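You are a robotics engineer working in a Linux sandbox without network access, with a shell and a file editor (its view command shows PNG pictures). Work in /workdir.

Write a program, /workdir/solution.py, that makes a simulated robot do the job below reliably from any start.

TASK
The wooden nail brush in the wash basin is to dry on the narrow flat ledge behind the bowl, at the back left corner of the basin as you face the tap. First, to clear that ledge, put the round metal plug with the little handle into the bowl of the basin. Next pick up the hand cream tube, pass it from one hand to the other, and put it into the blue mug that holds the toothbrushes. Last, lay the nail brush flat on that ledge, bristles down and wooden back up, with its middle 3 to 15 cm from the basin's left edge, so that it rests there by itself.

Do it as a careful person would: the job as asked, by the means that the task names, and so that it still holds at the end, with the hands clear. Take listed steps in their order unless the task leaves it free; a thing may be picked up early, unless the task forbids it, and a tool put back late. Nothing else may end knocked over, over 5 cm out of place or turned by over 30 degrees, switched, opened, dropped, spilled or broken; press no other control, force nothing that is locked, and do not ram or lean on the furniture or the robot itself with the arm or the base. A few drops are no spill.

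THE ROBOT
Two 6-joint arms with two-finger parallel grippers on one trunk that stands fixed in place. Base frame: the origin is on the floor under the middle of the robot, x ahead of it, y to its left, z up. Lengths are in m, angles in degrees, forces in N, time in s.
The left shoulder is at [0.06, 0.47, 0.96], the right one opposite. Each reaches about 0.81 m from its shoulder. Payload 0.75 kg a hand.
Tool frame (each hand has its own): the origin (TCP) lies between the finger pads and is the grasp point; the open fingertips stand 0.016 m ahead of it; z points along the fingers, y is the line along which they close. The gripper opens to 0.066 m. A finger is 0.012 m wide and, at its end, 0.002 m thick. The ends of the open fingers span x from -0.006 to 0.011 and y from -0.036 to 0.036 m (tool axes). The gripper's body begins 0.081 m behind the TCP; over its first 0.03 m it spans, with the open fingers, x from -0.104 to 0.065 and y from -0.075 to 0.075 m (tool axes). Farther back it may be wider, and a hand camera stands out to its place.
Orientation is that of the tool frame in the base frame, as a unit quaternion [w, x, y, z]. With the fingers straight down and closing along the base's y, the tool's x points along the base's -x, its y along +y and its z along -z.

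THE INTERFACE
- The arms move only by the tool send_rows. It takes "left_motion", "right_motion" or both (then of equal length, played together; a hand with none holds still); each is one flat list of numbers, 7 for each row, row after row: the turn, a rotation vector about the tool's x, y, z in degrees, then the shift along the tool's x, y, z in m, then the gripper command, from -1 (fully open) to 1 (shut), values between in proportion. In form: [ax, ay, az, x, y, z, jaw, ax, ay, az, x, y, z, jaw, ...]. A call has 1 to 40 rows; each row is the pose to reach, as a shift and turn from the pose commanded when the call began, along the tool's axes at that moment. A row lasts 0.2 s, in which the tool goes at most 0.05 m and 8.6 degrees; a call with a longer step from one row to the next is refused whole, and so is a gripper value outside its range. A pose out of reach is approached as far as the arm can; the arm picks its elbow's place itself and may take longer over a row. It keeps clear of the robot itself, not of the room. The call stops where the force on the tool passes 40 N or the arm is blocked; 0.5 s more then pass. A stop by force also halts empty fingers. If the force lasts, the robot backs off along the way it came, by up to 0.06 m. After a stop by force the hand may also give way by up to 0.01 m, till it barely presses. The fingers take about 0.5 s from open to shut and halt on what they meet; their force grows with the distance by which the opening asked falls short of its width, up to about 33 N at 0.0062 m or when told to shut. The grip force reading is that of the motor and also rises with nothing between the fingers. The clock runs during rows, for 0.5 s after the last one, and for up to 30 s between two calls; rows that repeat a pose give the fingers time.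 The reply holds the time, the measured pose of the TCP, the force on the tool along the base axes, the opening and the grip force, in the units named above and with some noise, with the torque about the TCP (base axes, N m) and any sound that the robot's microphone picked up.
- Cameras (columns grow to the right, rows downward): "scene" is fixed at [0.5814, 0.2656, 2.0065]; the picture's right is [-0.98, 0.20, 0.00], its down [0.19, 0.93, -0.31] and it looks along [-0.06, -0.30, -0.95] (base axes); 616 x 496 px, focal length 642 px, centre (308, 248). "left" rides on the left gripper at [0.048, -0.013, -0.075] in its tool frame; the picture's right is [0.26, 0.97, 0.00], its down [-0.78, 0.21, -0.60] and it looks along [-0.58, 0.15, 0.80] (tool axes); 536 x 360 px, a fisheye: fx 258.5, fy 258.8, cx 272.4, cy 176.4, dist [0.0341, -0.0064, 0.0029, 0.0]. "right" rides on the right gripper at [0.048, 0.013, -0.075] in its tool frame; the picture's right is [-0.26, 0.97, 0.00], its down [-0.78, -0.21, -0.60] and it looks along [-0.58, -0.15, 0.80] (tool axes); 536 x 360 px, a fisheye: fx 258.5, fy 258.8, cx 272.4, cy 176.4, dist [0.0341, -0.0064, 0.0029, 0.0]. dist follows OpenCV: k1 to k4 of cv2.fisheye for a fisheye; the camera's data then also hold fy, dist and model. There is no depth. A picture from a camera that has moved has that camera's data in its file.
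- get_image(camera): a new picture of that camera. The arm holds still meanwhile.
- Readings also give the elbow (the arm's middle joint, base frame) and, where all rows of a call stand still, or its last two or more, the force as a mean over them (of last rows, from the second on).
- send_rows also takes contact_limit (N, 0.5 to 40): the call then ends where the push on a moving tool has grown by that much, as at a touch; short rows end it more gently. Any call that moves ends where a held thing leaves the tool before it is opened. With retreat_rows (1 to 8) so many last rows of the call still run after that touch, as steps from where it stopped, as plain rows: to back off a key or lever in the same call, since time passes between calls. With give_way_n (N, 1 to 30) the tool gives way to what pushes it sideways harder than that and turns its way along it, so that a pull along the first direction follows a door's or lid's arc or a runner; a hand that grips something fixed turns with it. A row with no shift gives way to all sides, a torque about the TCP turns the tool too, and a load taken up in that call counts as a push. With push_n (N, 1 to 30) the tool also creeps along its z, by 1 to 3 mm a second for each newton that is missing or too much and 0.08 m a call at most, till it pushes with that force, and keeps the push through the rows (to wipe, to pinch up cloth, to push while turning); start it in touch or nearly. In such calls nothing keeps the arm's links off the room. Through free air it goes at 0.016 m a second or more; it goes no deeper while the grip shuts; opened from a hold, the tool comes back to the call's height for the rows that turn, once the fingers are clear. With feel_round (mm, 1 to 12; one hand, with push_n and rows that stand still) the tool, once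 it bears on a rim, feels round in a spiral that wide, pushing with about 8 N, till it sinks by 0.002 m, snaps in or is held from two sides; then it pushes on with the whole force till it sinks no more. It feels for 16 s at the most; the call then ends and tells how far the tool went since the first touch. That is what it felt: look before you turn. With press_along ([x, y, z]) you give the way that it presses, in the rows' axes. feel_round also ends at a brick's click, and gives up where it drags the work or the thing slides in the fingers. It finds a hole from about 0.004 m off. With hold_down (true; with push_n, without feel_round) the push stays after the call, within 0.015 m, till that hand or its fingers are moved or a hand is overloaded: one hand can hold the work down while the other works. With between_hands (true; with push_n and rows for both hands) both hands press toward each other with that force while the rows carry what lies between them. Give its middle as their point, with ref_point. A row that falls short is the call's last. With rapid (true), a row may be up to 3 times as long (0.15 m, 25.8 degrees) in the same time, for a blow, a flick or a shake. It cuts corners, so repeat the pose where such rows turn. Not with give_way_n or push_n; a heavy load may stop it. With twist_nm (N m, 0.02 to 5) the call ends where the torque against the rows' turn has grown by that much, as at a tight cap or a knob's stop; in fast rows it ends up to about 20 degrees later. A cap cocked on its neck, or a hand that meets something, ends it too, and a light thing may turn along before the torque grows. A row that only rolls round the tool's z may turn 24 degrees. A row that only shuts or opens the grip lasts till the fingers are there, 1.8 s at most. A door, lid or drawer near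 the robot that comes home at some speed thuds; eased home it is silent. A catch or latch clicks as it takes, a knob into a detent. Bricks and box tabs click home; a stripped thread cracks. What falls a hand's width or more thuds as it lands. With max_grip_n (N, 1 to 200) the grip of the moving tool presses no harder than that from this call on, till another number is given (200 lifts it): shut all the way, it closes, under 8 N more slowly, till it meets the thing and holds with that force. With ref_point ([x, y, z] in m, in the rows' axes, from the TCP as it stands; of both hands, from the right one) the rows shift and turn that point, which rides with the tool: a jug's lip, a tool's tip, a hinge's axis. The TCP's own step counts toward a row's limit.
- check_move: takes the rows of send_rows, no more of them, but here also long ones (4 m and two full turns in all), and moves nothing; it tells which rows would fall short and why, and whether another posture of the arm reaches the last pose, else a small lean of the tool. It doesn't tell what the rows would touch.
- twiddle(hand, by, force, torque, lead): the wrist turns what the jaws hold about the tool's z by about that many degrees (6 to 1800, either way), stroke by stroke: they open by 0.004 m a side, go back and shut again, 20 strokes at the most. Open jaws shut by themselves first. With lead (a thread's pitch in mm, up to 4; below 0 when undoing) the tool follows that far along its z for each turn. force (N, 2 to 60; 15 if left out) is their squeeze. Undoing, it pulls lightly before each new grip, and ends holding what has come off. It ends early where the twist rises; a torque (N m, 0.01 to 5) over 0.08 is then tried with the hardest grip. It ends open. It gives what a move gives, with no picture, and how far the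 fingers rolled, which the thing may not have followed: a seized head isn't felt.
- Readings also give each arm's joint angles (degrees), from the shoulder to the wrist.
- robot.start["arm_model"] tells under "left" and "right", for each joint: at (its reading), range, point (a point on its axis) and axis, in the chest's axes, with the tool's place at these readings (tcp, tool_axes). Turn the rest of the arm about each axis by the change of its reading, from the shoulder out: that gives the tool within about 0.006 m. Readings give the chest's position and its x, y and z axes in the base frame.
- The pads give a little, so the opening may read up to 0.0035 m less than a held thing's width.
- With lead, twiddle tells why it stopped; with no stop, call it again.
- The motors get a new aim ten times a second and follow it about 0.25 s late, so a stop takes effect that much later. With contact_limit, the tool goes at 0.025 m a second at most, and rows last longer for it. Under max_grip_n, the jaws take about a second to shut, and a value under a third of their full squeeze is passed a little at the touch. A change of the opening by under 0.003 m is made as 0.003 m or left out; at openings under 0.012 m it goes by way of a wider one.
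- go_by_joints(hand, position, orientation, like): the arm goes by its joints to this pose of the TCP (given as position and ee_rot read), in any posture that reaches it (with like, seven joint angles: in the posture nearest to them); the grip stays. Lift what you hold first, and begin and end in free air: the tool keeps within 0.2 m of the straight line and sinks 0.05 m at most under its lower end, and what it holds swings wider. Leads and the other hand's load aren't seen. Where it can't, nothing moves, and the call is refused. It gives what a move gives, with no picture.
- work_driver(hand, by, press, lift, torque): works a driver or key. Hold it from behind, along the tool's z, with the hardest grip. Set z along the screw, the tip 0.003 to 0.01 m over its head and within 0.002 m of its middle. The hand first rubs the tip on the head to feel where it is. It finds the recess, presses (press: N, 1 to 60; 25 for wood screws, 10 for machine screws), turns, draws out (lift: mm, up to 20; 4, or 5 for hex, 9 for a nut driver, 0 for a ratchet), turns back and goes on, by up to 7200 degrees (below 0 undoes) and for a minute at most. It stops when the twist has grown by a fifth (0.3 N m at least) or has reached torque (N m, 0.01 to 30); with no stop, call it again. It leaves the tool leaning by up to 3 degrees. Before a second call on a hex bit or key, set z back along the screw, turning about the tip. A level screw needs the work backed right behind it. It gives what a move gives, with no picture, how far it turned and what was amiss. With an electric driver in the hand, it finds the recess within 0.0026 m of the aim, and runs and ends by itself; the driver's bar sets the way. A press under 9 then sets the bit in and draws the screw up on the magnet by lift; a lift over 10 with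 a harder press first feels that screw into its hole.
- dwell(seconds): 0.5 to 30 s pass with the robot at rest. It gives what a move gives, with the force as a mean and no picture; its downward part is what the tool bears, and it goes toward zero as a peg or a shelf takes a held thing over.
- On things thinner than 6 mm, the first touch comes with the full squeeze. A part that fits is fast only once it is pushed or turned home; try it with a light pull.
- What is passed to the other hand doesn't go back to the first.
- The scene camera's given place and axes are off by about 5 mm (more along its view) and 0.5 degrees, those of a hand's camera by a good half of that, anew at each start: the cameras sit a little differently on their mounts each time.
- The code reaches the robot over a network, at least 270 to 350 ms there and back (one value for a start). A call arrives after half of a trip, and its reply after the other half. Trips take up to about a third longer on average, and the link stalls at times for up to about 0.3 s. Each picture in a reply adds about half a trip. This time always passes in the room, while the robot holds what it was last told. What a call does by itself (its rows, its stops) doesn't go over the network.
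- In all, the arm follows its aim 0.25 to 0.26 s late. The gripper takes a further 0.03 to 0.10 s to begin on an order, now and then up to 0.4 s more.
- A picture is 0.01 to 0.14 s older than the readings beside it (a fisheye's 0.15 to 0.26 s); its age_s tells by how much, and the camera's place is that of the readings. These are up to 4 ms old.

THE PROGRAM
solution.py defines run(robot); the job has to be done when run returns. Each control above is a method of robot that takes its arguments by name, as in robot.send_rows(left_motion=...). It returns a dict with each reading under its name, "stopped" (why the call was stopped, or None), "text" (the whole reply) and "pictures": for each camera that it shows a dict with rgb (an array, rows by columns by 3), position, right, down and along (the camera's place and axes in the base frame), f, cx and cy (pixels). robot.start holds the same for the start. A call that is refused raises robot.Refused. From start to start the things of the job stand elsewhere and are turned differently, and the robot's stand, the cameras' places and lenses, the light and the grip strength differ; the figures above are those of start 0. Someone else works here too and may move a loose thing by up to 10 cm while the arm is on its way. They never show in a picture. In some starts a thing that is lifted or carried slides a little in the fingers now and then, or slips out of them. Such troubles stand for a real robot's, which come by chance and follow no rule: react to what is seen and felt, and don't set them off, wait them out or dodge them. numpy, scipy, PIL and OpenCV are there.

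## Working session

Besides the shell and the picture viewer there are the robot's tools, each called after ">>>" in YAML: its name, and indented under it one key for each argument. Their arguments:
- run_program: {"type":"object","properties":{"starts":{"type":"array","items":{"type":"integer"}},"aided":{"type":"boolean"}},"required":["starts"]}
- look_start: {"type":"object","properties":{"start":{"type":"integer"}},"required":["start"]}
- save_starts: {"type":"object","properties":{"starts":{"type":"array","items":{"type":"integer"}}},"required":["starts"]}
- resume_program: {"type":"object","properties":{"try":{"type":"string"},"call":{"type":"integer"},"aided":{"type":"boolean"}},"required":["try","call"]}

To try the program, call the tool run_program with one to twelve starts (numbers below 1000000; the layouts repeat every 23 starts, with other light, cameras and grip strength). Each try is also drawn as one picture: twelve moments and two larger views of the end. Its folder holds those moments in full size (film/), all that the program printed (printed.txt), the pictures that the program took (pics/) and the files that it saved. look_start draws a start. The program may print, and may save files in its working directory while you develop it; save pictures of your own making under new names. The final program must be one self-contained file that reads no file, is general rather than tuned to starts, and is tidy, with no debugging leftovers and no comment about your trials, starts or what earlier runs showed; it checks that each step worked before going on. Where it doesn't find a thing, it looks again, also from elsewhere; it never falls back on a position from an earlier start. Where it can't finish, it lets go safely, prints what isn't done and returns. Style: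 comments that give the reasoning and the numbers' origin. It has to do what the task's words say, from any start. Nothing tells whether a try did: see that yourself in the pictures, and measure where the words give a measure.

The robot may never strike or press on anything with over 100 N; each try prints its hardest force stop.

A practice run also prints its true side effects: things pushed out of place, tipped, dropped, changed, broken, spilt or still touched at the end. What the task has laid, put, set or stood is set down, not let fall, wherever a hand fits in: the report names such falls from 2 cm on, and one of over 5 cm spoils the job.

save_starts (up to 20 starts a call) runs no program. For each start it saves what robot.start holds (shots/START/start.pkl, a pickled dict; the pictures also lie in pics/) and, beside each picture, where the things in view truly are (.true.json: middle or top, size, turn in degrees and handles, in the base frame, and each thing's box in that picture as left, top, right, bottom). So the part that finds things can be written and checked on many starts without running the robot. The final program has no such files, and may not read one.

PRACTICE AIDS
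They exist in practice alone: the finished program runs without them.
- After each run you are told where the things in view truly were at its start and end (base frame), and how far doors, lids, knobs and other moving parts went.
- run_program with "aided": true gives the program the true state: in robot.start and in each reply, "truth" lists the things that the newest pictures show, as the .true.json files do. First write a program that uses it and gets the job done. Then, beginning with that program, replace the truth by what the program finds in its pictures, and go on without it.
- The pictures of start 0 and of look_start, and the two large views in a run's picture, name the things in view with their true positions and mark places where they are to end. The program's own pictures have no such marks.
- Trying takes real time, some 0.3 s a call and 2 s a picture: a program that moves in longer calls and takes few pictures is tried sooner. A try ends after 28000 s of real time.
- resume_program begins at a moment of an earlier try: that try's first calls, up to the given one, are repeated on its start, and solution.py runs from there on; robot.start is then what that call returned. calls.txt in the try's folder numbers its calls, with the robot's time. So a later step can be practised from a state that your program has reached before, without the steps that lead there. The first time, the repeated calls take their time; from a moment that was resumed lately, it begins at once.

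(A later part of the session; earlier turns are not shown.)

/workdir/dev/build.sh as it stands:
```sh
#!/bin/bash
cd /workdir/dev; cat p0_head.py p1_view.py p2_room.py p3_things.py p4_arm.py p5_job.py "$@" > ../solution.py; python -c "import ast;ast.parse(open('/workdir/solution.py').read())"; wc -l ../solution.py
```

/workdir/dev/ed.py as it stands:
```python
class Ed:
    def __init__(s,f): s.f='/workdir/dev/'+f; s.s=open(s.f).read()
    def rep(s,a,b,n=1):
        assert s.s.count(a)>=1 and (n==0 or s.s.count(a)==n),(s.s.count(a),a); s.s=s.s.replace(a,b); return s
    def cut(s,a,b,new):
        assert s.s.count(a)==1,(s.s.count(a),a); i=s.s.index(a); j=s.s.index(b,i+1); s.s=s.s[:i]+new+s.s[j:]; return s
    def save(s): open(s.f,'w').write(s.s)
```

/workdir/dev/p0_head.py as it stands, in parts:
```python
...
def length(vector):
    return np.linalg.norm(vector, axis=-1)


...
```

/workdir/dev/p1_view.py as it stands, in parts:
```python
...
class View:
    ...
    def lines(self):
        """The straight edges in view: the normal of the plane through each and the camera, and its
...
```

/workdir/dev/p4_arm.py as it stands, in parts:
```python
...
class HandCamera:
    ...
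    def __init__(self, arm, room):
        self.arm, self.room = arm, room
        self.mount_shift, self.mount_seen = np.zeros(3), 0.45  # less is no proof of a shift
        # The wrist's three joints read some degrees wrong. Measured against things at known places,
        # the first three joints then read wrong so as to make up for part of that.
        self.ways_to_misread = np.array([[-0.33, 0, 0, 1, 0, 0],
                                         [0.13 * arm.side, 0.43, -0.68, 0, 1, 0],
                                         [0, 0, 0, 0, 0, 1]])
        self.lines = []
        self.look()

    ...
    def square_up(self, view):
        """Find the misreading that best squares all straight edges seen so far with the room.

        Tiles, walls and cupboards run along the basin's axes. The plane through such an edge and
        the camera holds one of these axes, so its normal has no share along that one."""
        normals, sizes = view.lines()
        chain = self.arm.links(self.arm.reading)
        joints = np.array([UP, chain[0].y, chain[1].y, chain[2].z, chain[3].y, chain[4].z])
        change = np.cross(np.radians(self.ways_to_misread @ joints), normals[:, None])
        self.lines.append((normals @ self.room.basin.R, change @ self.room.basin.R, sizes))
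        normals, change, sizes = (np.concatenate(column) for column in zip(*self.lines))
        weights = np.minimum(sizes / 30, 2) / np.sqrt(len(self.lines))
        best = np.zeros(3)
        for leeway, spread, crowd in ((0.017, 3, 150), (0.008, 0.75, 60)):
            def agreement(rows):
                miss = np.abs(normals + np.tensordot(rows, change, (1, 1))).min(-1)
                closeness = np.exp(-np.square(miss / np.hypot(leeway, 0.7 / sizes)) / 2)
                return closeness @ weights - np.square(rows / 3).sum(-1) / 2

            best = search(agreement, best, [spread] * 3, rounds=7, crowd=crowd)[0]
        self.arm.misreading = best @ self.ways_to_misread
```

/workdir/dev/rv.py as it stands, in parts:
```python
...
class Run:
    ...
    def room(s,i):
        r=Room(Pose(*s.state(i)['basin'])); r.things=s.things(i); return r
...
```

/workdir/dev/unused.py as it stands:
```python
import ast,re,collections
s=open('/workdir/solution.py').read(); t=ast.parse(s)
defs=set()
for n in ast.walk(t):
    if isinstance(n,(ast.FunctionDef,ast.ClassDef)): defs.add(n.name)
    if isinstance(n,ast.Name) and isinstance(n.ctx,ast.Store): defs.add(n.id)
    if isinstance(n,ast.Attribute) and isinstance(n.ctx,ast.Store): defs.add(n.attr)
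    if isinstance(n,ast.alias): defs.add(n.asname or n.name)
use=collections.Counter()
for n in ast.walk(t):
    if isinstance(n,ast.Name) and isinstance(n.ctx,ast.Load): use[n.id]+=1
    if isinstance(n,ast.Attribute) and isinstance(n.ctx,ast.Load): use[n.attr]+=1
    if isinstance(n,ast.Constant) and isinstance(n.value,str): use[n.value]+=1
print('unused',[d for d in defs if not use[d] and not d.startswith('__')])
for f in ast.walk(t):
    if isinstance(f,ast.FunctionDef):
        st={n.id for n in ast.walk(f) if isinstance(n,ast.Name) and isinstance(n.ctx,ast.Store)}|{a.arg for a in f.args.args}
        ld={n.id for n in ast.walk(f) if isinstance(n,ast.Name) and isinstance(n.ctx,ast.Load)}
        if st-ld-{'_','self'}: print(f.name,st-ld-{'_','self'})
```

```bash
cd /workdir/dev; export OMP_NUM_THREADS=1 OPENBLAS_NUM_THREADS=1; cat > _e.py <<'E'
from ed import Ed
e=Ed('p4_arm.py')
e.rep('''        self.lines = []
''','''        self.postures, self.lines = [], []  # one entry for each picture
''')
e.rep('''        self.lines.append((normals @ self.room.basin.R, change @ self.room.basin.R, sizes))
        normals, change, sizes = (np.concatenate(column) for column in zip(*self.lines))
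        weights = np.minimum(sizes / 30, 2) / np.sqrt(len(self.lines))
''','''        self.lines.append((normals @ self.room.basin.R, change @ self.room.basin.R, sizes,
                           np.full(len(sizes), len(self.postures))))
        self.postures.append(self.arm.reading)
        normals, change, sizes, picture = (np.concatenate(column) for column in zip(*self.lines))
        # Pictures from much the same posture show the same edges, stray ones too, and so share one vote.
        apart = length(np.array(self.postures)[:, None] - self.postures)
        votes = 1 / np.exp(-np.square(apart / 30)).sum(1)
        weights = np.minimum(sizes / 30, 2) * votes[picture] / np.sqrt(votes.sum())
''').save()
E
python _e.py
python - <<'E'
import json,glob,os
for f in sorted(glob.glob('/workdir/runs/026_start51/pics/*.json')):
    j=json.load(open(f)); 
    if 'position' in j: print(os.path.basename(f)[:-5],[round(x*1000) for x in j['position']],end=' | ')
E
echo; awk '{printf "%s:%s%s ", $1,$2,substr($4,1,1)}' ../runs/026_start51/calls.txt
```

```text
000_left [269, 722, 1167] | 000_right [228, -74, 1177] | 000_scene [621, 520, 1961] | 001_left [269, 722, 1167] | 002_right [228, -74, 1177] | 007_left [440, 208, 1020] | 010_left [503, 146, 947] | 012_left [545, 137, 902] | 015_left [561, 136, 893] | 017_left [578, 132, 876] | 033_scene [621, 520, 1961] | 038_left [540, 146, 936] | 040_left [576, 151, 889] | 044_left [511, 139, 941] | 047_left [543, 136, 900] | 049_left [558, 133, 876] | 052_left [574, 131, 856] | 054_left [584, 130, 854] | 058_left [583, 132, 872] | 062_left [397, -6, 784] | 068_left [389, 70, 836] | 071_left [436, 166, 842] | 076_left [378, 64, 850] | 078_left [418, 61, 799] | 081_left [433, 57, 787] | 083_left [448, 52, 770] | 090_right [462, -150, 1026]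 | 093_right [447, -130, 1037] | 099_right [113, -26, 1013] | 105_right [441, -103, 1022] | 107_right [465, -105, 1004] | 110_right [451, -46, 988] | 112_right [449, -24, 978] | 114_right [455, -9, 974] | 123_right [106, 28, 995] | 139_scene [621, 520, 1961] | 140_scene [621, 520, 1961] | 142_left [494, 277, 965] | 144_left [318, 119, 980] | 147_left [348, 55, 829] | 149_left [403, 48, 786] | 151_left [420, 43, 773] | 153_left [436, 36, 757] | 155_left [439, 38, 757] | 162_right [442, -176, 1024] | 164_right [432, -134, 1045] | 166_right [436, -88, 1017] | 168_right [449, -67, 998] | 171_right [448, -52, 990] | 173_right [458, -51, 988] | 175_right [452, -48, 989] | 180_right [434, -33, 990] | 185_right [537, -193, 1043] | 187_left [505, 79, 1028] | 189_right [634, -251, 1123] | 192_right [639, -254, 1111] | 198_right [567, -208, 1054] | 203_left [500, 180, 879] | 206_left [486, 163, 818] | 208_left [486, 154, 798] | 210_left [481, 144, 778] | 213_left [480, 144, 797] | 217_left [524, 172, 873] | 224_left [421, 133, 842] | 228_left [504, 225, 952] | 230_left [536, 203, 898] | 232_left [547, 193, 879] | 234_left [561, 183, 859] | 237_left [560, 183, 878] | 239_left [593, 181, 898] | 245_left [535, 215, 950] | 
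1:1.0g 2:1.6g 3:10.4s 4:18.8s 5:19.1g 6:36.0s 7:36.4g 8:39.4s 9:39.7g 10:41.8s 11:42.2g 12:45.1s 13:45.5g 14:48.2s 15:50.1s 16:55.9s 17:57.6s 18:58.6s 19:60.1s 20:62.0s 21:65.5s 22:74.5s 23:79.9s 24:80.3g 25:91.1s 26:96.3s 27:96.7g 28:99.5s 29:99.9g 30:103.8s 31:106.9s 32:107.2g 33:110.3s 34:110.7g 35:112.9s 36:113.2g 37:116.2s 38:116.6g 39:118.8s 40:119.2g 41:121.8s 42:123.7s 43:124.0g 44:133.5s 45:135.7s 46:136.1g 47:138.3s 48:139.8s 49:141.7s 50:145.1s 51:145.5g 52:149.8s 53:150.1g 54:152.1s 55:161.1s 56:164.9s 57:165.3g 58:168.3s 59:168.6g 60:170.9s 61:171.2g 62:174.1s 63:174.4g 64:177.1s 65:179.2s 66:189.8s 67:192.1s 68:197.4s 69:197.8g 70:200.5s 71:200.8g 72:205.9s 73:207.4s 74:216.5s 75:222.9s 76:223.3g 77:227.6s 78:233.8s 79:235.5g 80:240.5s 81:240.9g 82:243.4s 83:243.7g 84:246.1s 85:246.5g 86:248.3s 87:248.6g 88:251.2s 89:251.6g 90:255.2s 91:261.0s 92:262.6s 93:268.8s 94:270.4g 95:278.3s 96:278.6g 97:283.7s 98:285.2s 99:286.2s 100:287.3s 101:289.2s 102:291.0s 103:292.9s 104:294.1s 105:301.4s 106:303.1g 107:308.8s 108:312.2s 109:319.2s 110:319.6g 111:324.6g 112:331.8s 113:332.1g 114:341.0s 115:341.4g 116:351.9s 117:352.2g 118:355.3s 119:355.6g 120:357.9s 121:358.2g 122:361.3s 123:361.7g 124:363.9s 125:364.3g 126:366.9s 127:368.6s 128:378.9s 129:382.8s 130:388.2s 131:388.5g 132:392.1s 133:392.4g 134:395.1s 135:395.5g 136:397.3s 137:397.7g 138:400.3s 139:400.7g 140:402.4s 141:402.7g 142:404.8s 143:405.1g 144:407.4s 145:409.3s 146:411.4s 147:413.1s 148:413.4g 149:417.4s 150:419.0g 151:424.3s 152:424.6g 153:430.0s 154:430.4g 155:435.7s 156:436.1g 157:438.8s 158:439.9s 159:440.2g 160:445.9s 161:446.9s 162:448.8s 163:452.5s 164:452.9g 165:458.8s 166:460.4g 167:466.0s 168:469.7s 169:470.1g 170:473.5s 171:473.9g 172:476.5s 173:476.8g 174:480.1s 175:480.5g 176:483.5s 177:485.4s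 178:485.7g 179:495.7s 180:499.4s 181:499.7g 182:502.4s 183:504.1s 184:505.3s 185:506.6s 186:513.1s 187:516.5s 188:516.9g 189:527.6s 190:531.3s 191:531.6g 192:535.0s 193:535.4g 194:538.0s 195:538.3g 196:541.7s 197:542.1g 198:545.1s 199:547.0s 200:547.3g 201:550.6s 202:551.0g 203:553.7s 204:555.4s 205:557.3s 206:560.7s 207:561.1g 208:571.2s 209:572.3s 
```

```bash
cd /workdir/dev; cat build.sh; ./build.sh; wc -l ../solution.py; awk 'length>120' ../solution.py | head; python unused.py; diff ../solution.py bak8/solution_025.py
```

```text
#!/bin/bash
cd /workdir/dev; cat p0_head.py p1_view.py p2_room.py p3_things.py p4_arm.py p5_job.py "$@" > ../solution.py; python -c "import ast;ast.parse(open('/workdir/solution.py').read())"; wc -l ../solution.py
1865 ../solution.py
1865 ../solution.py
unused ['_']
evidence {'row'}
933c933
<         self.postures, self.lines = [], []  # one entry for each picture
---
>         self.lines = []
959,966c959,961
<         self.lines.append((normals @ self.room.basin.R, change @ self.room.basin.R, sizes,
<                            np.full(len(sizes), len(self.postures))))
<         self.postures.append(self.arm.reading)
<         normals, change, sizes, picture = (np.concatenate(column) for column in zip(*self.lines))
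<         # Pictures from much the same posture show the same edges, stray ones too, and so share one vote.
<         apart = length(np.array(self.postures)[:, None] - self.postures)
<         votes = 1 / np.exp(-np.square(apart / 30)).sum(1)
<         weights = np.minimum(sizes / 30, 2) * votes[picture] / np.sqrt(votes.sum())
---
>         self.lines.append((normals @ self.room.basin.R, change @ self.room.basin.R, sizes))
>         normals, change, sizes = (np.concatenate(column) for column in zip(*self.lines))
>         weights = np.minimum(sizes / 30, 2) / np.sqrt(len(self.lines))
```

```bash
cd /workdir/dev; cat p5_job.py
```

```text
# ---------------------------------------------------------------- planning and moving

PAD_MIDDLE = 0.003  # the pads lie this far along the tool's x
OUT_OF_REACH = 1000  # the cost of a pose that an arm cannot take
BLOCKED = 25  # the cost of one in which the hand would be some millimetres inside something
LOOK_FROM = 0.11  # from here a thing shows whole between the fingers


def grasps(height, headings, pitches, roll, beyond=0.0, lean=0.0):
    """Tool poses in a thing's frame that have its axis at this height between the pads, so far beyond the TCP."""
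    inset = np.multiply.outer(beyond, UP) + [PAD_MIDDLE, 0, 0]
    return Pose(np.multiply.outer(height, UP), about_x(lean) @ hand_axes(headings, pitches, roll)) @ Pose(-inset)


class Grip(NamedTuple):
    """Ways to take a thing."""
    tools: Pose  # in the thing's frame
    dislike: np.ndarray  # for each of them
    opening: float  # with which the hand comes
    widths: tuple  # the least and the most that the thing can measure between the shut fingers


class Spots(NamedTuple):
    """Ways to set a thing down."""
    poses: Pose
    dislike: np.ndarray

    def sample(self, count):
        some = np.random.default_rng(0).permutation(len(self.dislike))[:count]
        return Spots(self.poses[some], self.dislike[some])


def drawn_back(tool, distance):
    return tool + -distance * tool.z


def unlikeness(tools, other, shift):
    """Below 1 for the tool poses that are within about that shift and 12 degrees of another."""
    return np.hypot(length(tools.p - other.p) / shift, length(turn_of(tools.R @ other.R.T)) / 12)


class Worker:
    """Two arms that look for things, take them and set them down without touching anything else."""

    def __init__(self, robot):
        self.robot = robot
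        self.left, self.right = Arm(robot, "left"), Arm(robot, "right")
        self.left.other, self.right.other = self.right, self.left
        self.arms = self.left, self.right
        self.scene_shift = np.zeros(3)  # how far the scene camera sits off its given place
        self.room = Room(self.find_basin())
        self.cameras = {arm: HandCamera(arm, self.room) for arm in self.arms}
        self.laid = set()  # the things that were set down where they are; one that fell there is set down anew
        self.seen_from = {}  # for each thing, the place of the camera that last showed it
        self.decoys = []  # what else has passed for a thing: that thing's name, the place, and the camera's place
        self.chance = np.random.default_rng(0)

    # ------------------------------------------------------------ getting about

    def costs(self, arm, way, opening=None, load=True):
        """How awkward each of many options is, and the posture in which it begins.

        way lists the tool poses that an option passes; each of them holds all options."""
        best, first = np.full(len(way[0].p), np.inf), np.zeros((len(way[0].p), 6))
        for bent in arm.bends:
            postures = np.array([arm.posture(tools, bent) for tools in way])
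            cost = arm.strain(postures).max(0)
            usable = cost < 4
            cost[~usable] += OUT_OF_REACH
            if usable.any():
                cost[usable] += arm.balls(postures[:, usable], opening, load).crowding(self.room).max(0)
            # Without this, the hand might roll right round to reach the same pose.
            cost += np.abs(postures[0] - arm.angles)[:, 3:].sum(-1) / (300 if len(arm.bends) > 1 else 1000)
            better = cost < best
            best[better], first[better] = cost[better], postures[0, better]
        for snag in arm.snags:
            best += 20 * np.exp(-unlikeness(way[-1], snag, 0.05) ** 2)
        return best, first

    def travel(self, arm, posture):
        """Go to a posture by the clearest of a few routes."""
        def raised(angles, lift):
            return arm.posture(arm.forward(angles) + lift, np.sign(angles[4]))

        lifts = [(0, 0, 0), (0, 0, 0.06), (-0.07, 0, 0.02), (-0.07, 0, 0.12)]
        routes = [[arm.angles, raised(arm.angles, first), raised(posture, last), posture]
                  for first in lifts for last in lifts]
        other = arm.other.balls(arm.other.angles)

        def cost(route):
            way = np.vstack([np.linspace(a, b, 12) for a, b in zip(route, route[1:])])
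            balls = arm.balls(way)
            steps = length(np.diff(balls.places, axis=0)).mean(-1)
            close = balls.crowding(self.room, 0.015) + balls.crowding(other, 0.015)
            beyond = shortfall(np.minimum(way - LOWEST, HIGHEST - way), 3).sum(-1) + shortfall(way[:, 2], 38)
            return steps @ (1 + (close + beyond)[1:])

        route = min(routes, key=cost)
        arm.swing([b for a, b in zip(route, route[1:]) if np.abs(b - a).max() > 0.5])

    def travel_to(self, arm, tool):
        self.travel(arm, self.costs(arm, [tool[None]])[1][0])

    def park(self, arm):
        """Wait beside the basin's front, out of the other hand's and the scene camera's way."""
        if arm is self.left:
            place = Pose([0.36, 0.42, 1.03], hand_axes(-40, 35))
        else:
            place = Pose([0.33, -0.29, 1.06], hand_axes(85, 60, 180))
        if length(place.p - arm.tool.p) > 0.03:
            self.travel_to(arm, place)

    # ------------------------------------------------------------ looking

    def overview(self, reply=None):
        view = View((reply or self.robot.get_image(camera="scene"))["pictures"]["scene"])
        view.camera += self.scene_shift
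        return view

    def look(self, arm):
        return self.cameras[arm].look()

    def find_basin(self):
        """The right hand starts high over the basin's front, and moves aside if it hides too much of it."""
        for reply in (self.robot.start, None, None):
            if reply is None:
                self.right.move(self.right.tool + [0, -0.1, 0])
            basin = locate_basin(self.overview(reply))
            if basin is not None:
                return basin
        raise Trouble("the basin does not show")

    def face(self, arm, point, distance=0.33, dip=40, heading=None):
        """Turn the open hand's camera on a point, looking down by about dip."""
        # Ten degrees off the tool's z, the camera sees past the fingertips.
        sight = unit(np.array([-0.18, 0.08 * arm.side, 1]))
        headings, pitches = grid(np.arange(-180, 180, 10), np.arange(20, 86, 5))
        axes = hand_axes(headings, pitches, 0 if arm is self.left else 180)
        tools = Pose(point, axes) @ Pose(-arm.camera - distance * sight)
        cost, postures = self.costs(arm, [tools], WIDE)
        cost += ((90 - angle_between(axes @ sight, -UP) - dip) / 10) ** 2
        if heading is not None:
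            cost += (wrap(headings - heading) / 30) ** 2
        rays = point - np.multiply.outer(np.linspace(0.07, distance, 14), axes @ sight)
        cost += (shortfall(self.room.distance(rays).min(0), 0.025) / 0.012) ** 2
        cost += arm.balls(postures, WIDE).crowding(arm.other.balls(arm.other.angles), 0.04)
        arm.jaw = WIDE
        self.travel(arm, postures[np.argmin(cost)])

    def lookouts(self):
        """Views of the basin: from above, then through the free hands from one place after another.

        Chrome can mirror the white round it and vanish from one side, so the places vary at each search."""
        yield self.overview()
        left, right = self.left, self.right
        for arm, point, dip, heading in ((left, LEFT_LEDGE, 40, -10), (left, BOWL_MIDDLE + [0, 0.08, 0], 55, -40),
                                         (right, BOWL_MIDDLE - [0, 0.12, 0], 55, 30), (right, RIGHT_LEDGE, 45, 10),
                                         (left, LEFT_LEDGE, 50, -60), (left, BOWL_MIDDLE, 45, -80)):
            if not arm.load:
                if not arm.other.load:
                    self.park(arm.other)
                aside, *stance = self.chance.uniform(-1, 1, 4) * [0.06, 0.04, 10, 30] + [0, 0.29, dip, heading]
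                self.face(arm, self.room.basin.at(point + [0, aside, 0]), *stance)
                yield self.look(arm)

    def spot_anew(self, name, view, within=np.inf):
        """Search a view for a thing, so far round where it last was, and note where it is."""
        spots = self.room.spots(name)
        if name in self.room.things:
            spots = spots[length((spots - self.room.things[name].p)[:, :2]) < within]
        decoys = [place for taken_for, place, eye in self.decoys
                  if taken_for == name and length(eye - view.camera.p) < 0.05]
        if name == "plug":  # the drain has its very size
            decoys.append(self.room.basin.at(BOWL_MIDDLE + [DRAIN, 0, 0]))
        thing = locate(name, view, spots, decoys)
        if thing is not None:
            self.room.things[name], self.seen_from[name] = thing, view.camera.p
        return thing is not None

    def seek(self, name):
        if not any(self.spot_anew(name, view) for view in self.lookouts()):
            raise Trouble(f"the {name} is nowhere to be seen")

    def follow(self, name, view):
        """Bring a thing's pose up to date; False if the view does not show it."""
        last = self.room.things[name]
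        guess = last if lies_upright(last) else self.room.settled(name)
        thing, share = refit(name, self.room.past_others(name, view), guess)
        # Less proof will do for a thing that shows exactly where it is expected.
        if share < CONVINCING[name] * (0.7 if length(thing.p - last.p) < 0.005 else 1):
            return self.spot_anew(name, view, within=0.13)  # someone may move it by 0.1
        self.room.things[name], self.seen_from[name] = thing, view.camera.p
        return True

    def rule_out(self, name):
        self.decoys.append((name, self.room.mark(name), self.seen_from[name]))
        del self.room.things[name]

    def watch(self, arm, name):
        view = self.look(arm)
        if not self.follow(name, view):
            self.rule_out(name)
            raise Trouble(f"the {name} is no longer where it was")
        if name == "plug" and "tube" in self.room.things and length(self.room.mark("tube") - arm.tool.p) < 0.25:
            self.follow("tube", view)  # it stands right beside the hand's way, and tips easily
        return self.room.things[name]

    def survey(self):
        """Find everything. The scene camera's place is off by up to 2 cm, too much for fingertips
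        that work near the wall, so the left hand's camera tells where the basin really is."""
        self.park(self.right)
        self.face(self.left, self.room.basin.at(LEFT_LEDGE), heading=-20)
        close = self.look(self.left)
        basin = fit(BASIN_LOOK, [close], self.room.basin, (0.008, 0.008, 0), 0)
        if borne_out(BASIN_LOOK, [close], basin) > 0.4:
            self.scene_shift += basin.p - self.room.basin.p
            self.room.basin = basin
        above = self.overview(self.robot.start)
        for name in LOOKS:
            # From above, the tube's band is all but hidden.
            views = (close, above) if name == "tube" else (above, close)
            if not any(self.spot_anew(name, view) for view in views):
                with reported(f"looking for the {name}"):
                    self.seek(name)

    def check_hold(self, arm):
        """Measure how the load lies in the hand. It can slide and swing, but only between the pads."""
        views = [self.look(arm)]
        pads = arm.hold.inverse().p[2]
        thing = fit(LOOKS[arm.load], views, arm.tool @ arm.hold, (0.007, 0.002, 0.006), (3, 10, 3), pads, arm.tool.R)
        if borne_out(LOOKS[arm.load], views, thing) > 0.7 * CONVINCING[arm.load]:  # the fingers hide part of it
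            arm.hold = arm.tool.inverse() @ thing

    # ------------------------------------------------------------ taking and setting down

    def grasp_costs(self, arm, name, grip):
        """How awkward each of the ways to take a thing is, as it now lies."""
        thing, mark = self.room.settled(name), self.room.mark(name)
        way = [drawn_back(thing @ grip.tools, distance) for distance in (LOOK_FROM, 0.04, 0)]
        # On the way in, nothing should come between the camera and the thing.
        rays = mark + np.multiply.outer(np.linspace(0.3, 1, 8), [pose.at(arm.camera) - mark for pose in way])
        hidden = shortfall(self.room.distance(rays, but=name).min((0, 1)), 0.004) / 0.005
        with self.room.supposing(name, thing):
            return self.costs(arm, way, grip.opening)[0] + np.minimum(hidden ** 2, 8) + grip.dislike

    def judge(self, arm, name, grip, spots):
        """A function that gives grasp_costs, together with those of then setting the thing on one of the spots."""
        @cache
        def later(way):
            poses, dislike = spots.sample(600)
            cost = self.costs(arm, [poses @ grip.tools[way]], grip.opening)[0] + dislike
            return min(cost.min() - dislike.min(), 2 * BLOCKED)

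        def costs():
            cost = self.grasp_costs(arm, name, grip)
            if spots is None or cost.min() > OUT_OF_REACH:
                return cost
            return cost + [later(way) if cost[way] < cost.min() + 15 else 2 * BLOCKED for way in range(len(cost))]
        return costs

    def close_in(self, arm, name, watch, choose, opening):
        """Bring the open hand round a thing, looking anew at every step, as it may be moved meanwhile."""
        first = self.room.things[name]
        goal = choose(None)
        arm.jaw = WIDE
        self.travel_to(arm, drawn_back(goal, LOOK_FROM))
        leeway = np.array([0.003, 0.002, 0.004])  # the pads must meet the thing together
        for _ in range(14):
            thing = watch(arm, name)
            if abs(angle_between(thing.z, UP) - angle_between(first.z, UP)) > 30:
                raise Trouble(f"the {name} does not lie as it seemed to")
            goal = choose(goal)
            miss = goal.inverse().at(arm.tool.p)
            behind, aside = -miss[2], np.hypot(*miss[:2])
            if aside > 0.025 or length(turn_of(goal.R @ arm.tool.R.T)) > 12:
                arm.move(drawn_back(arm.tool, max(LOOK_FROM - behind, 0)))
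                arm.jaw = WIDE
                self.travel_to(arm, drawn_back(goal, LOOK_FROM))
                continue
            if (np.abs(miss) < leeway).all():
                return thing
            if behind < 0.01:
                leeway += 0.001  # the joints' friction may not let it get any nearer
            if aside > 0.004 + 0.2 * behind and behind > 0.01:
                distance = behind
            else:
                distance = 0.05 if behind > 0.08 else 0.025 if behind > 0.04 else 0
            arm.jaw = opening
            arm.move(drawn_back(goal, distance), pace=0.01 if distance else 0.004,
                     within=0.002 + 0.08 * distance if distance else None)
        raise Trouble(f"the {arm.name} hand did not get round the {name}")

    def take(self, arm, name, watch, choose, opening, widths):
< truncated lines 296-600 >
...ng)) + right.strain(taker).max(0)
                    + giving.crowding(self.room, 0.025) + taking.crowding(self.room, 0.025)
                    + left.balls(giver, load=False).crowding(taking, 0.005))
            # Upright and low over the bowl, a tube that slips does no harm.
            astray = shortfall(FLOOR_HALF - 0.04, np.abs(tube.p - middle)[:, :2])
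            cost += (length(astray) / 0.03) ** 2 + ((tube.p[:, 2] - RIM_HEIGHT) / 0.15) ** 2
            return -cost - (angle_between(tube.z, UP) / 25) ** 2 - (rows[:, 6] / 14) ** 2

        start, spread = [0.41, -0.03, 0.87, 90, 0, 0, 0], [0.03, 0.05, 0.03, 30, 12, 12, 12]
        found = {end: search(lambda rows: score(rows, end), start, spread, rounds=14) for end in (0, 180)}
        end = max(found, key=lambda end: found[end][1])
        tube, grasp = layout(found[end][0][None], end)
        return tube[0], grasp[0]

    def feel_tube(self, arm):
        """The height on the tube at which a hand holds it.

        A slide hardly shows to that hand's camera. But above its band the tube is a wedge, 1 mm thinner
        for every 3.2 mm up it, so pads that are closer together lie flat on it at a known height."""
        tool = arm.hold.inverse()
        height = tool.at([PAD_MIDDLE, 0, 0])[2]
        if arm.opening < 0.026:
            before, height = height, 0.139 - 3.2 * arm.opening
            arm.hold = arm.hold @ Pose((before - height) * UP, about_z(wrap(heading_of(tool.y) - 90, 180)))
        return height

    def check_hold(self, arm):
        if arm.load == "tube":
            self.feel_tube(arm)
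        else:
            super().check_hold(arm)

    def fit_held_tube(self, arm, look, view, shift, swing):
        """shift and swing are along the tube, across the pads and between them."""
        height = self.feel_tube(arm)
        guess = arm.tool @ arm.hold
        axes = np.c_[guess.z, arm.tool.y, np.cross(guess.z, arm.tool.y)]
        return fit(look, [view], guess, shift, swing, height, axes)

    def see_held_tube(self, arm):
        """Where the other hand sees the tube that this one holds, by whichever end is not in the fingers."""
        view = self.look(arm.other)
        tube = self.fit_held_tube(arm, LOOKS["tube"], view, (0.006, 0.004, 0.005), (10, 12, 4))
        if borne_out([CRIMP if self.feel_tube(arm) < 0.08 else GREEN_BAND], [view], tube) < 0.35:
            raise Trouble(f"the tube is not where the {arm.name} hand should hold it")
        # The two arms disagree by some millimetres, so only the swing is taken over.
        pads = Pose(self.feel_tube(arm) * UP)
        arm.hold = Pose((arm.hold @ pads).p, arm.tool.R.T @ tube.R) @ pads.inverse()
        return tube

    def inspect_tube(self, arm):
        """Have the other hand look at the held tube from the side."""
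        self.face(arm.other, (arm.tool @ arm.hold).at(0.06 * UP), 0.32, 20, heading_of(arm.tool.z) + 90 * arm.side)
        self.see_held_tube(arm)

    def offer_tube(self):
        """Bring the tube before the right hand. Returns where that hand sees it, and its grasp in the tube's frame."""
        left, right = self.left, self.right
        for _ in range(4):
            planned, grasp = self.plan_meeting(self.crimp_pitch())
            self.travel(left, left.posture(planned @ left.hold.inverse(), 1))
            if self.feel_tube(left) > BELOW_CRIMP - 0.04:  # any nearer, and the two hands' fingers would meet
                print("The tube has slid so far that it leaves the right hand no room, and is gripped anew.")
                self.inspect_tube(left)
                self.set_down(left, self.ledge_spots("tube", Pose()))
                self.fetch("tube", (left,), band_grip)
                continue
            right.jaw = WIDE
            self.travel_to(right, drawn_back(left.tool @ left.hold @ grasp, LOOK_FROM))
            tube = self.see_held_tube(left)
            if length(turn_of(tube.R @ planned.R.T)) < 15:  # else it has swung on the way
                return tube, grasp
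        raise Trouble("the left hand did not get to hold the tube still")

    def pass_tube(self):
        left, right = self.left, self.right
        offered, grasp = self.offer_tube()

        def watch_crimp(arm, name):
            views = [self.look(arm)]
            tube = fit([CRIMP], views, offered, 0.004, 3, BELOW_CRIMP)
            if borne_out([CRIMP], views, tube) < 0.35:
                raise Trouble("the tube has shifted in the left hand")
            self.room.things[name], self.seen_from[name] = tube, views[0].camera.p
            return tube

        self.room.things["tube"] = offered
        try:
            self.take(right, "tube", watch_crimp, lambda last: self.room.things["tube"] @ grasp, 0.044, (0.004, 0.025))
        finally:
            self.room.things.pop("tube", None)
        self.let_go(left, WIDE)
        self.passed = True
        left.move(drawn_back(left.tool, 0.08))
        right.grip(0)  # with the other hand gone, it settles between the pads
        self.check_hanging()

    def plan_stowing(self, last=None):
        """Where the tube is to stand in the mug, and which way the wrist bends for that."""
        cost, postures = self.mug_costs(self.right.hold)
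        spots = self.mug_spots()
        if last is not None:
            cost += angle_between(spots.x, last.x) / 5 + 10 * (postures[:, 4] * self.right.angles[4] < 0)
        best = np.argmin(cost)
        if cost[best] > OUT_OF_REACH:
            raise Trouble("the right hand cannot get the tube into the mug as it holds it")
        return spots[best], np.sign(postures[best, 4])

    def check_hanging(self):
        """Measure how the tube hangs in the right hand. Returns that hand's view past it."""
        right = self.right
        view = self.look(right)
        tube = self.fit_held_tube(right, [PALE_BAND, CRIMP], view, (0.001, 0.002, 0.006), (3, 10, 3))
        if borne_out([PALE_BAND], [view], tube) > 0.2:
            right.hold, self.blind_at = right.tool.inverse() @ tube, 0
        elif abs(right.opening - self.blind_at) > 0.001:
            # When it has slid down, the fingers are so close together that they hide its band.
            self.blind_at = right.opening
            self.inspect_tube(right)
        return view.past((right.tool @ right.hold)(TUBE_SLICES))

    def aim_at_mug(self, spot):
        """Look at the tube and the mug, and plan anew."""
        view = self.check_hanging()
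        # A mere sliver of it between the fingers, a sixth of the whole or less, would only mislead.
        if in_sight(LOOKS["mug"], view, self.room.things["mug"]) > 25 and not self.follow("mug", view):
            raise Trouble("the mug is no longer where it was")
        return self.plan_stowing(spot)

    def stow_tube(self):
        right = self.right
        spot, bent = self.plan_stowing()
        # From here the whole mouth of the mug shows above the fingers.
        tool = spot @ right.hold.inverse()
        self.travel(right, right.posture(tool + (0.05 * UP - 0.11 * unit(tool.z * [1, 1, 0])), bent))
        spot, bent = self.aim_at_mug(spot)
        # The foot first keeps so far above the rim that a slide in the fingers does no harm. From
        # there, it shows between the fingers together with the rim.
        self.travel(right, right.posture((spot + (MUG_HEIGHT + 0.025) * UP) @ right.hold.inverse(), bent))
        for attempt in range(6):
            spot = self.aim_at_mug(spot)[0]
            tube = right.tool @ right.hold
            if attempt and length((tube.p - spot.p)[:2]) < 0.003 + 0.001 * attempt and angle_between(tube.z, UP) < 6:
                break
            right.move((spot + (MUG_HEIGHT + 0.008) * UP) @ right.hold.inverse(), pace=0.008, within=0.003)
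        else:
            raise Trouble("the tube did not get over the mug")
        right.move(over_rim(spot @ right.hold.inverse()), pace=0.006, within=0.005)
        self.let_go(right, right.opening + 0.016)  # no wider, for the toothbrushes
        self.room.things["tube"] = spot
        right.move(drawn_back(right.tool, 0.09) + 0.02 * UP, pace=0.008)
        if not self.spot_in_mug(self.look(right)):
            del self.room.things["tube"]
            raise Trouble("the tube does not show in the mug")

    def move_tube(self):
        if "mug" not in self.room.things:
            self.seek("mug")
        if self.passed:
            self.fetch("tube", (self.right,), partial(crimp_grip, pitch=self.crimp_pitch()))
        else:
            self.fetch("tube", (self.left,), band_grip)
            self.pass_tube()
        self.stow_tube()

    def spot_in_mug(self, view):
        """Search a view for the tube in the mug, where only its crimp shows, 2 cm above the rim."""
        standing = self.room.things["mug"] + MUG_FLOOR * UP
        for heading in range(0, 180, 45):
            guess = Pose(standing.p, about_z(heading))
            tube = fit([CRIMP], [view], guess, (0.014, 0.014, 0.004), (4, 4, 20), CRIMP.z)
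            miss = tube.at(CRIMP.z * UP) - standing.at(CRIMP.z * UP)
            if borne_out([CRIMP], [view], tube) > 0.35 and length(miss[:2]) < 0.042 and abs(miss[2]) < 0.015:
                self.room.things["tube"] = Pose(standing.p, tube.R)
                return True
        return False

    def spot_anew(self, name, view, within=np.inf):
        return super().spot_anew(name, view, within) or (name == "tube" and self.passed and self.spot_in_mug(view))

    def tube_is_in_mug(self):
        return self.passed and length(self.room.things["tube"].p - self.room.things["mug"].p) < 0.02

    # ------------------------------------------------------------ the brush

    def move_brush(self):
        """A brush that has fallen over is righted by quarter turns, from its back by way of its side.
        Each puts one finger beneath it, which only finds room beyond the ledge's edge."""
        roll = abs(roll_of(self.room.things["brush"])) if "brush" in self.room.things else 0
        spots = self.brink_spots("brush", RESTS["brush"][roll // 180]) if roll else self.ledge_spots("brush", Pose())
        self.watch(self.carry("brush", (self.left,), spots), "brush")

    def brush_is_on_ledge(self):
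        """Flat and bristles down on the ledge, with a centimetre to spare each way."""
        brush = self.room.basin.inverse() @ self.room.things["brush"]
        x, y, z = brush.p
        return ("brush" in self.laid and angle_between(brush.z, UP) < 10 and abs(z) < 0.015
                and LEDGE_EDGE + 0.02 < x < WALL - 0.02 and 0.04 < BASIN_HALF[1] - y < 0.14)

    # ------------------------------------------------------------ all of it

    def recover(self, name, afresh):
        """Get the hands clear, and find the thing again unless one of them still holds it.

        With afresh, a thing that is still held is left in the bowl, to be gripped anew."""
        for arm in (self.right, self.left):
            if not arm.load:
                self.draw_clear(arm)
        for arm in (self.right, self.left):
            if arm.load:
                self.lift_clear(arm)
                if arm.load == "tube":
                    with reported("inspecting the tube"):
                        self.inspect_tube(arm)
                if afresh or arm.load != self.fetched:
                    self.leave_in_bowl(arm)
        if not (self.left.load or self.right.load):
            view = self.overview()
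            for other in LOOKS:
                if other not in self.room.things:
                    self.spot_anew(other, view)
                elif other == "mug" or self.room.in_bowl(self.room.things[other].p):
                    self.follow(other, view)  # it may have been knocked aside
            if name not in self.room.things:
                self.seek(name)

    def see_to(self, name, move, is_done):
        """Carry out a step and check it, trying again from wherever things then are."""
        troubled, stuck = name not in self.room.things, 0
        for _ in range(ATTEMPTS):
            with reported(f"moving the {name}"):
                if troubled:
                    stuck = stuck + 1 if self.left.load or self.right.load else 0
                    self.recover(name, afresh=stuck > 1)
                troubled = True
                if name not in self.room.things or not is_done():
                    move()
                if is_done():
                    return True
                troubled = False
        return False

    def leave_in_bowl(self, arm):
        """Set the load down in the bowl: in a way in which it rests, or else as it happens to hang."""
        balls, mark = LOAD_BALLS[arm.load], Pose(-MARKS[arm.load] * UP)
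        hanging = Pose(R=hand_axes(0, [25, 45], 0 if arm.tool.x[2] < 0 else 180) @ arm.hold.R) @ mark
        hanging += np.outer((balls[:, 3] - hanging(balls[:, :3])[..., 2]).max(-1), UP)
        self.set_down(arm, self.bowl_spots(arm.load, *RESTS[arm.load], *hanging))

    def drop_in_bowl(self, arm):
        """The last resort: open the hand as low over the bowl's middle as it can get."""
        height, heading, pitch, roll = grid(np.arange(0.02, 0.2, 0.01), range(-180, 180, 30), (0, 20, 40), (0, 180))
        tools = Pose(self.room.basin.at(BOWL_MIDDLE) + np.outer(height, UP), hand_axes(heading, pitch, roll))
        cost, postures = self.costs(arm, [tools], WIDE)
        self.travel(arm, postures[np.argmin(cost + height / 0.005)])
        self.let_go(arm, WIDE)

    def clear_hands(self):
        """Leave both hands empty and away from everything."""
        for arm in sorted(self.arms, key=lambda arm: arm.load is not None):
            for get_rid in (self.leave_in_bowl, self.drop_in_bowl):
                if arm.load:
                    with reported(f"emptying the {arm.name} hand"):
                        self.lift_clear(arm)
                        get_rid(arm)
            with reported(f"clearing the {arm.name} hand"):
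                self.draw_clear(arm)

    def do(self):
        """Returns the steps that are not done."""
        steps = (("plug", self.move_plug, self.plug_is_in_bowl, "in the bowl"),
                 ("tube", self.move_tube, self.tube_is_in_mug, "in the mug"),
                 ("brush", self.move_brush, self.brush_is_on_ledge, "flat on the ledge"))
        for _ in range(3):
            with reported("looking round"):
                self.survey()
                break
        for name, move, is_done, _ in steps:
            if not self.see_to(name, move, is_done):
                self.clear_hands()
        self.clear_hands()
        return [f"the {name} was not seen to end {place}" for name, _, is_done, place in steps
                if name not in self.room.things or not is_done()]


def run(robot):
    try:
        undone = Job(robot).do()
    except Trouble as trouble:
        undone = [f"the job had to be broken off, as {trouble}"]
    print("Not done: " + "; ".join(undone) + "." if undone else "The job is done.")
```

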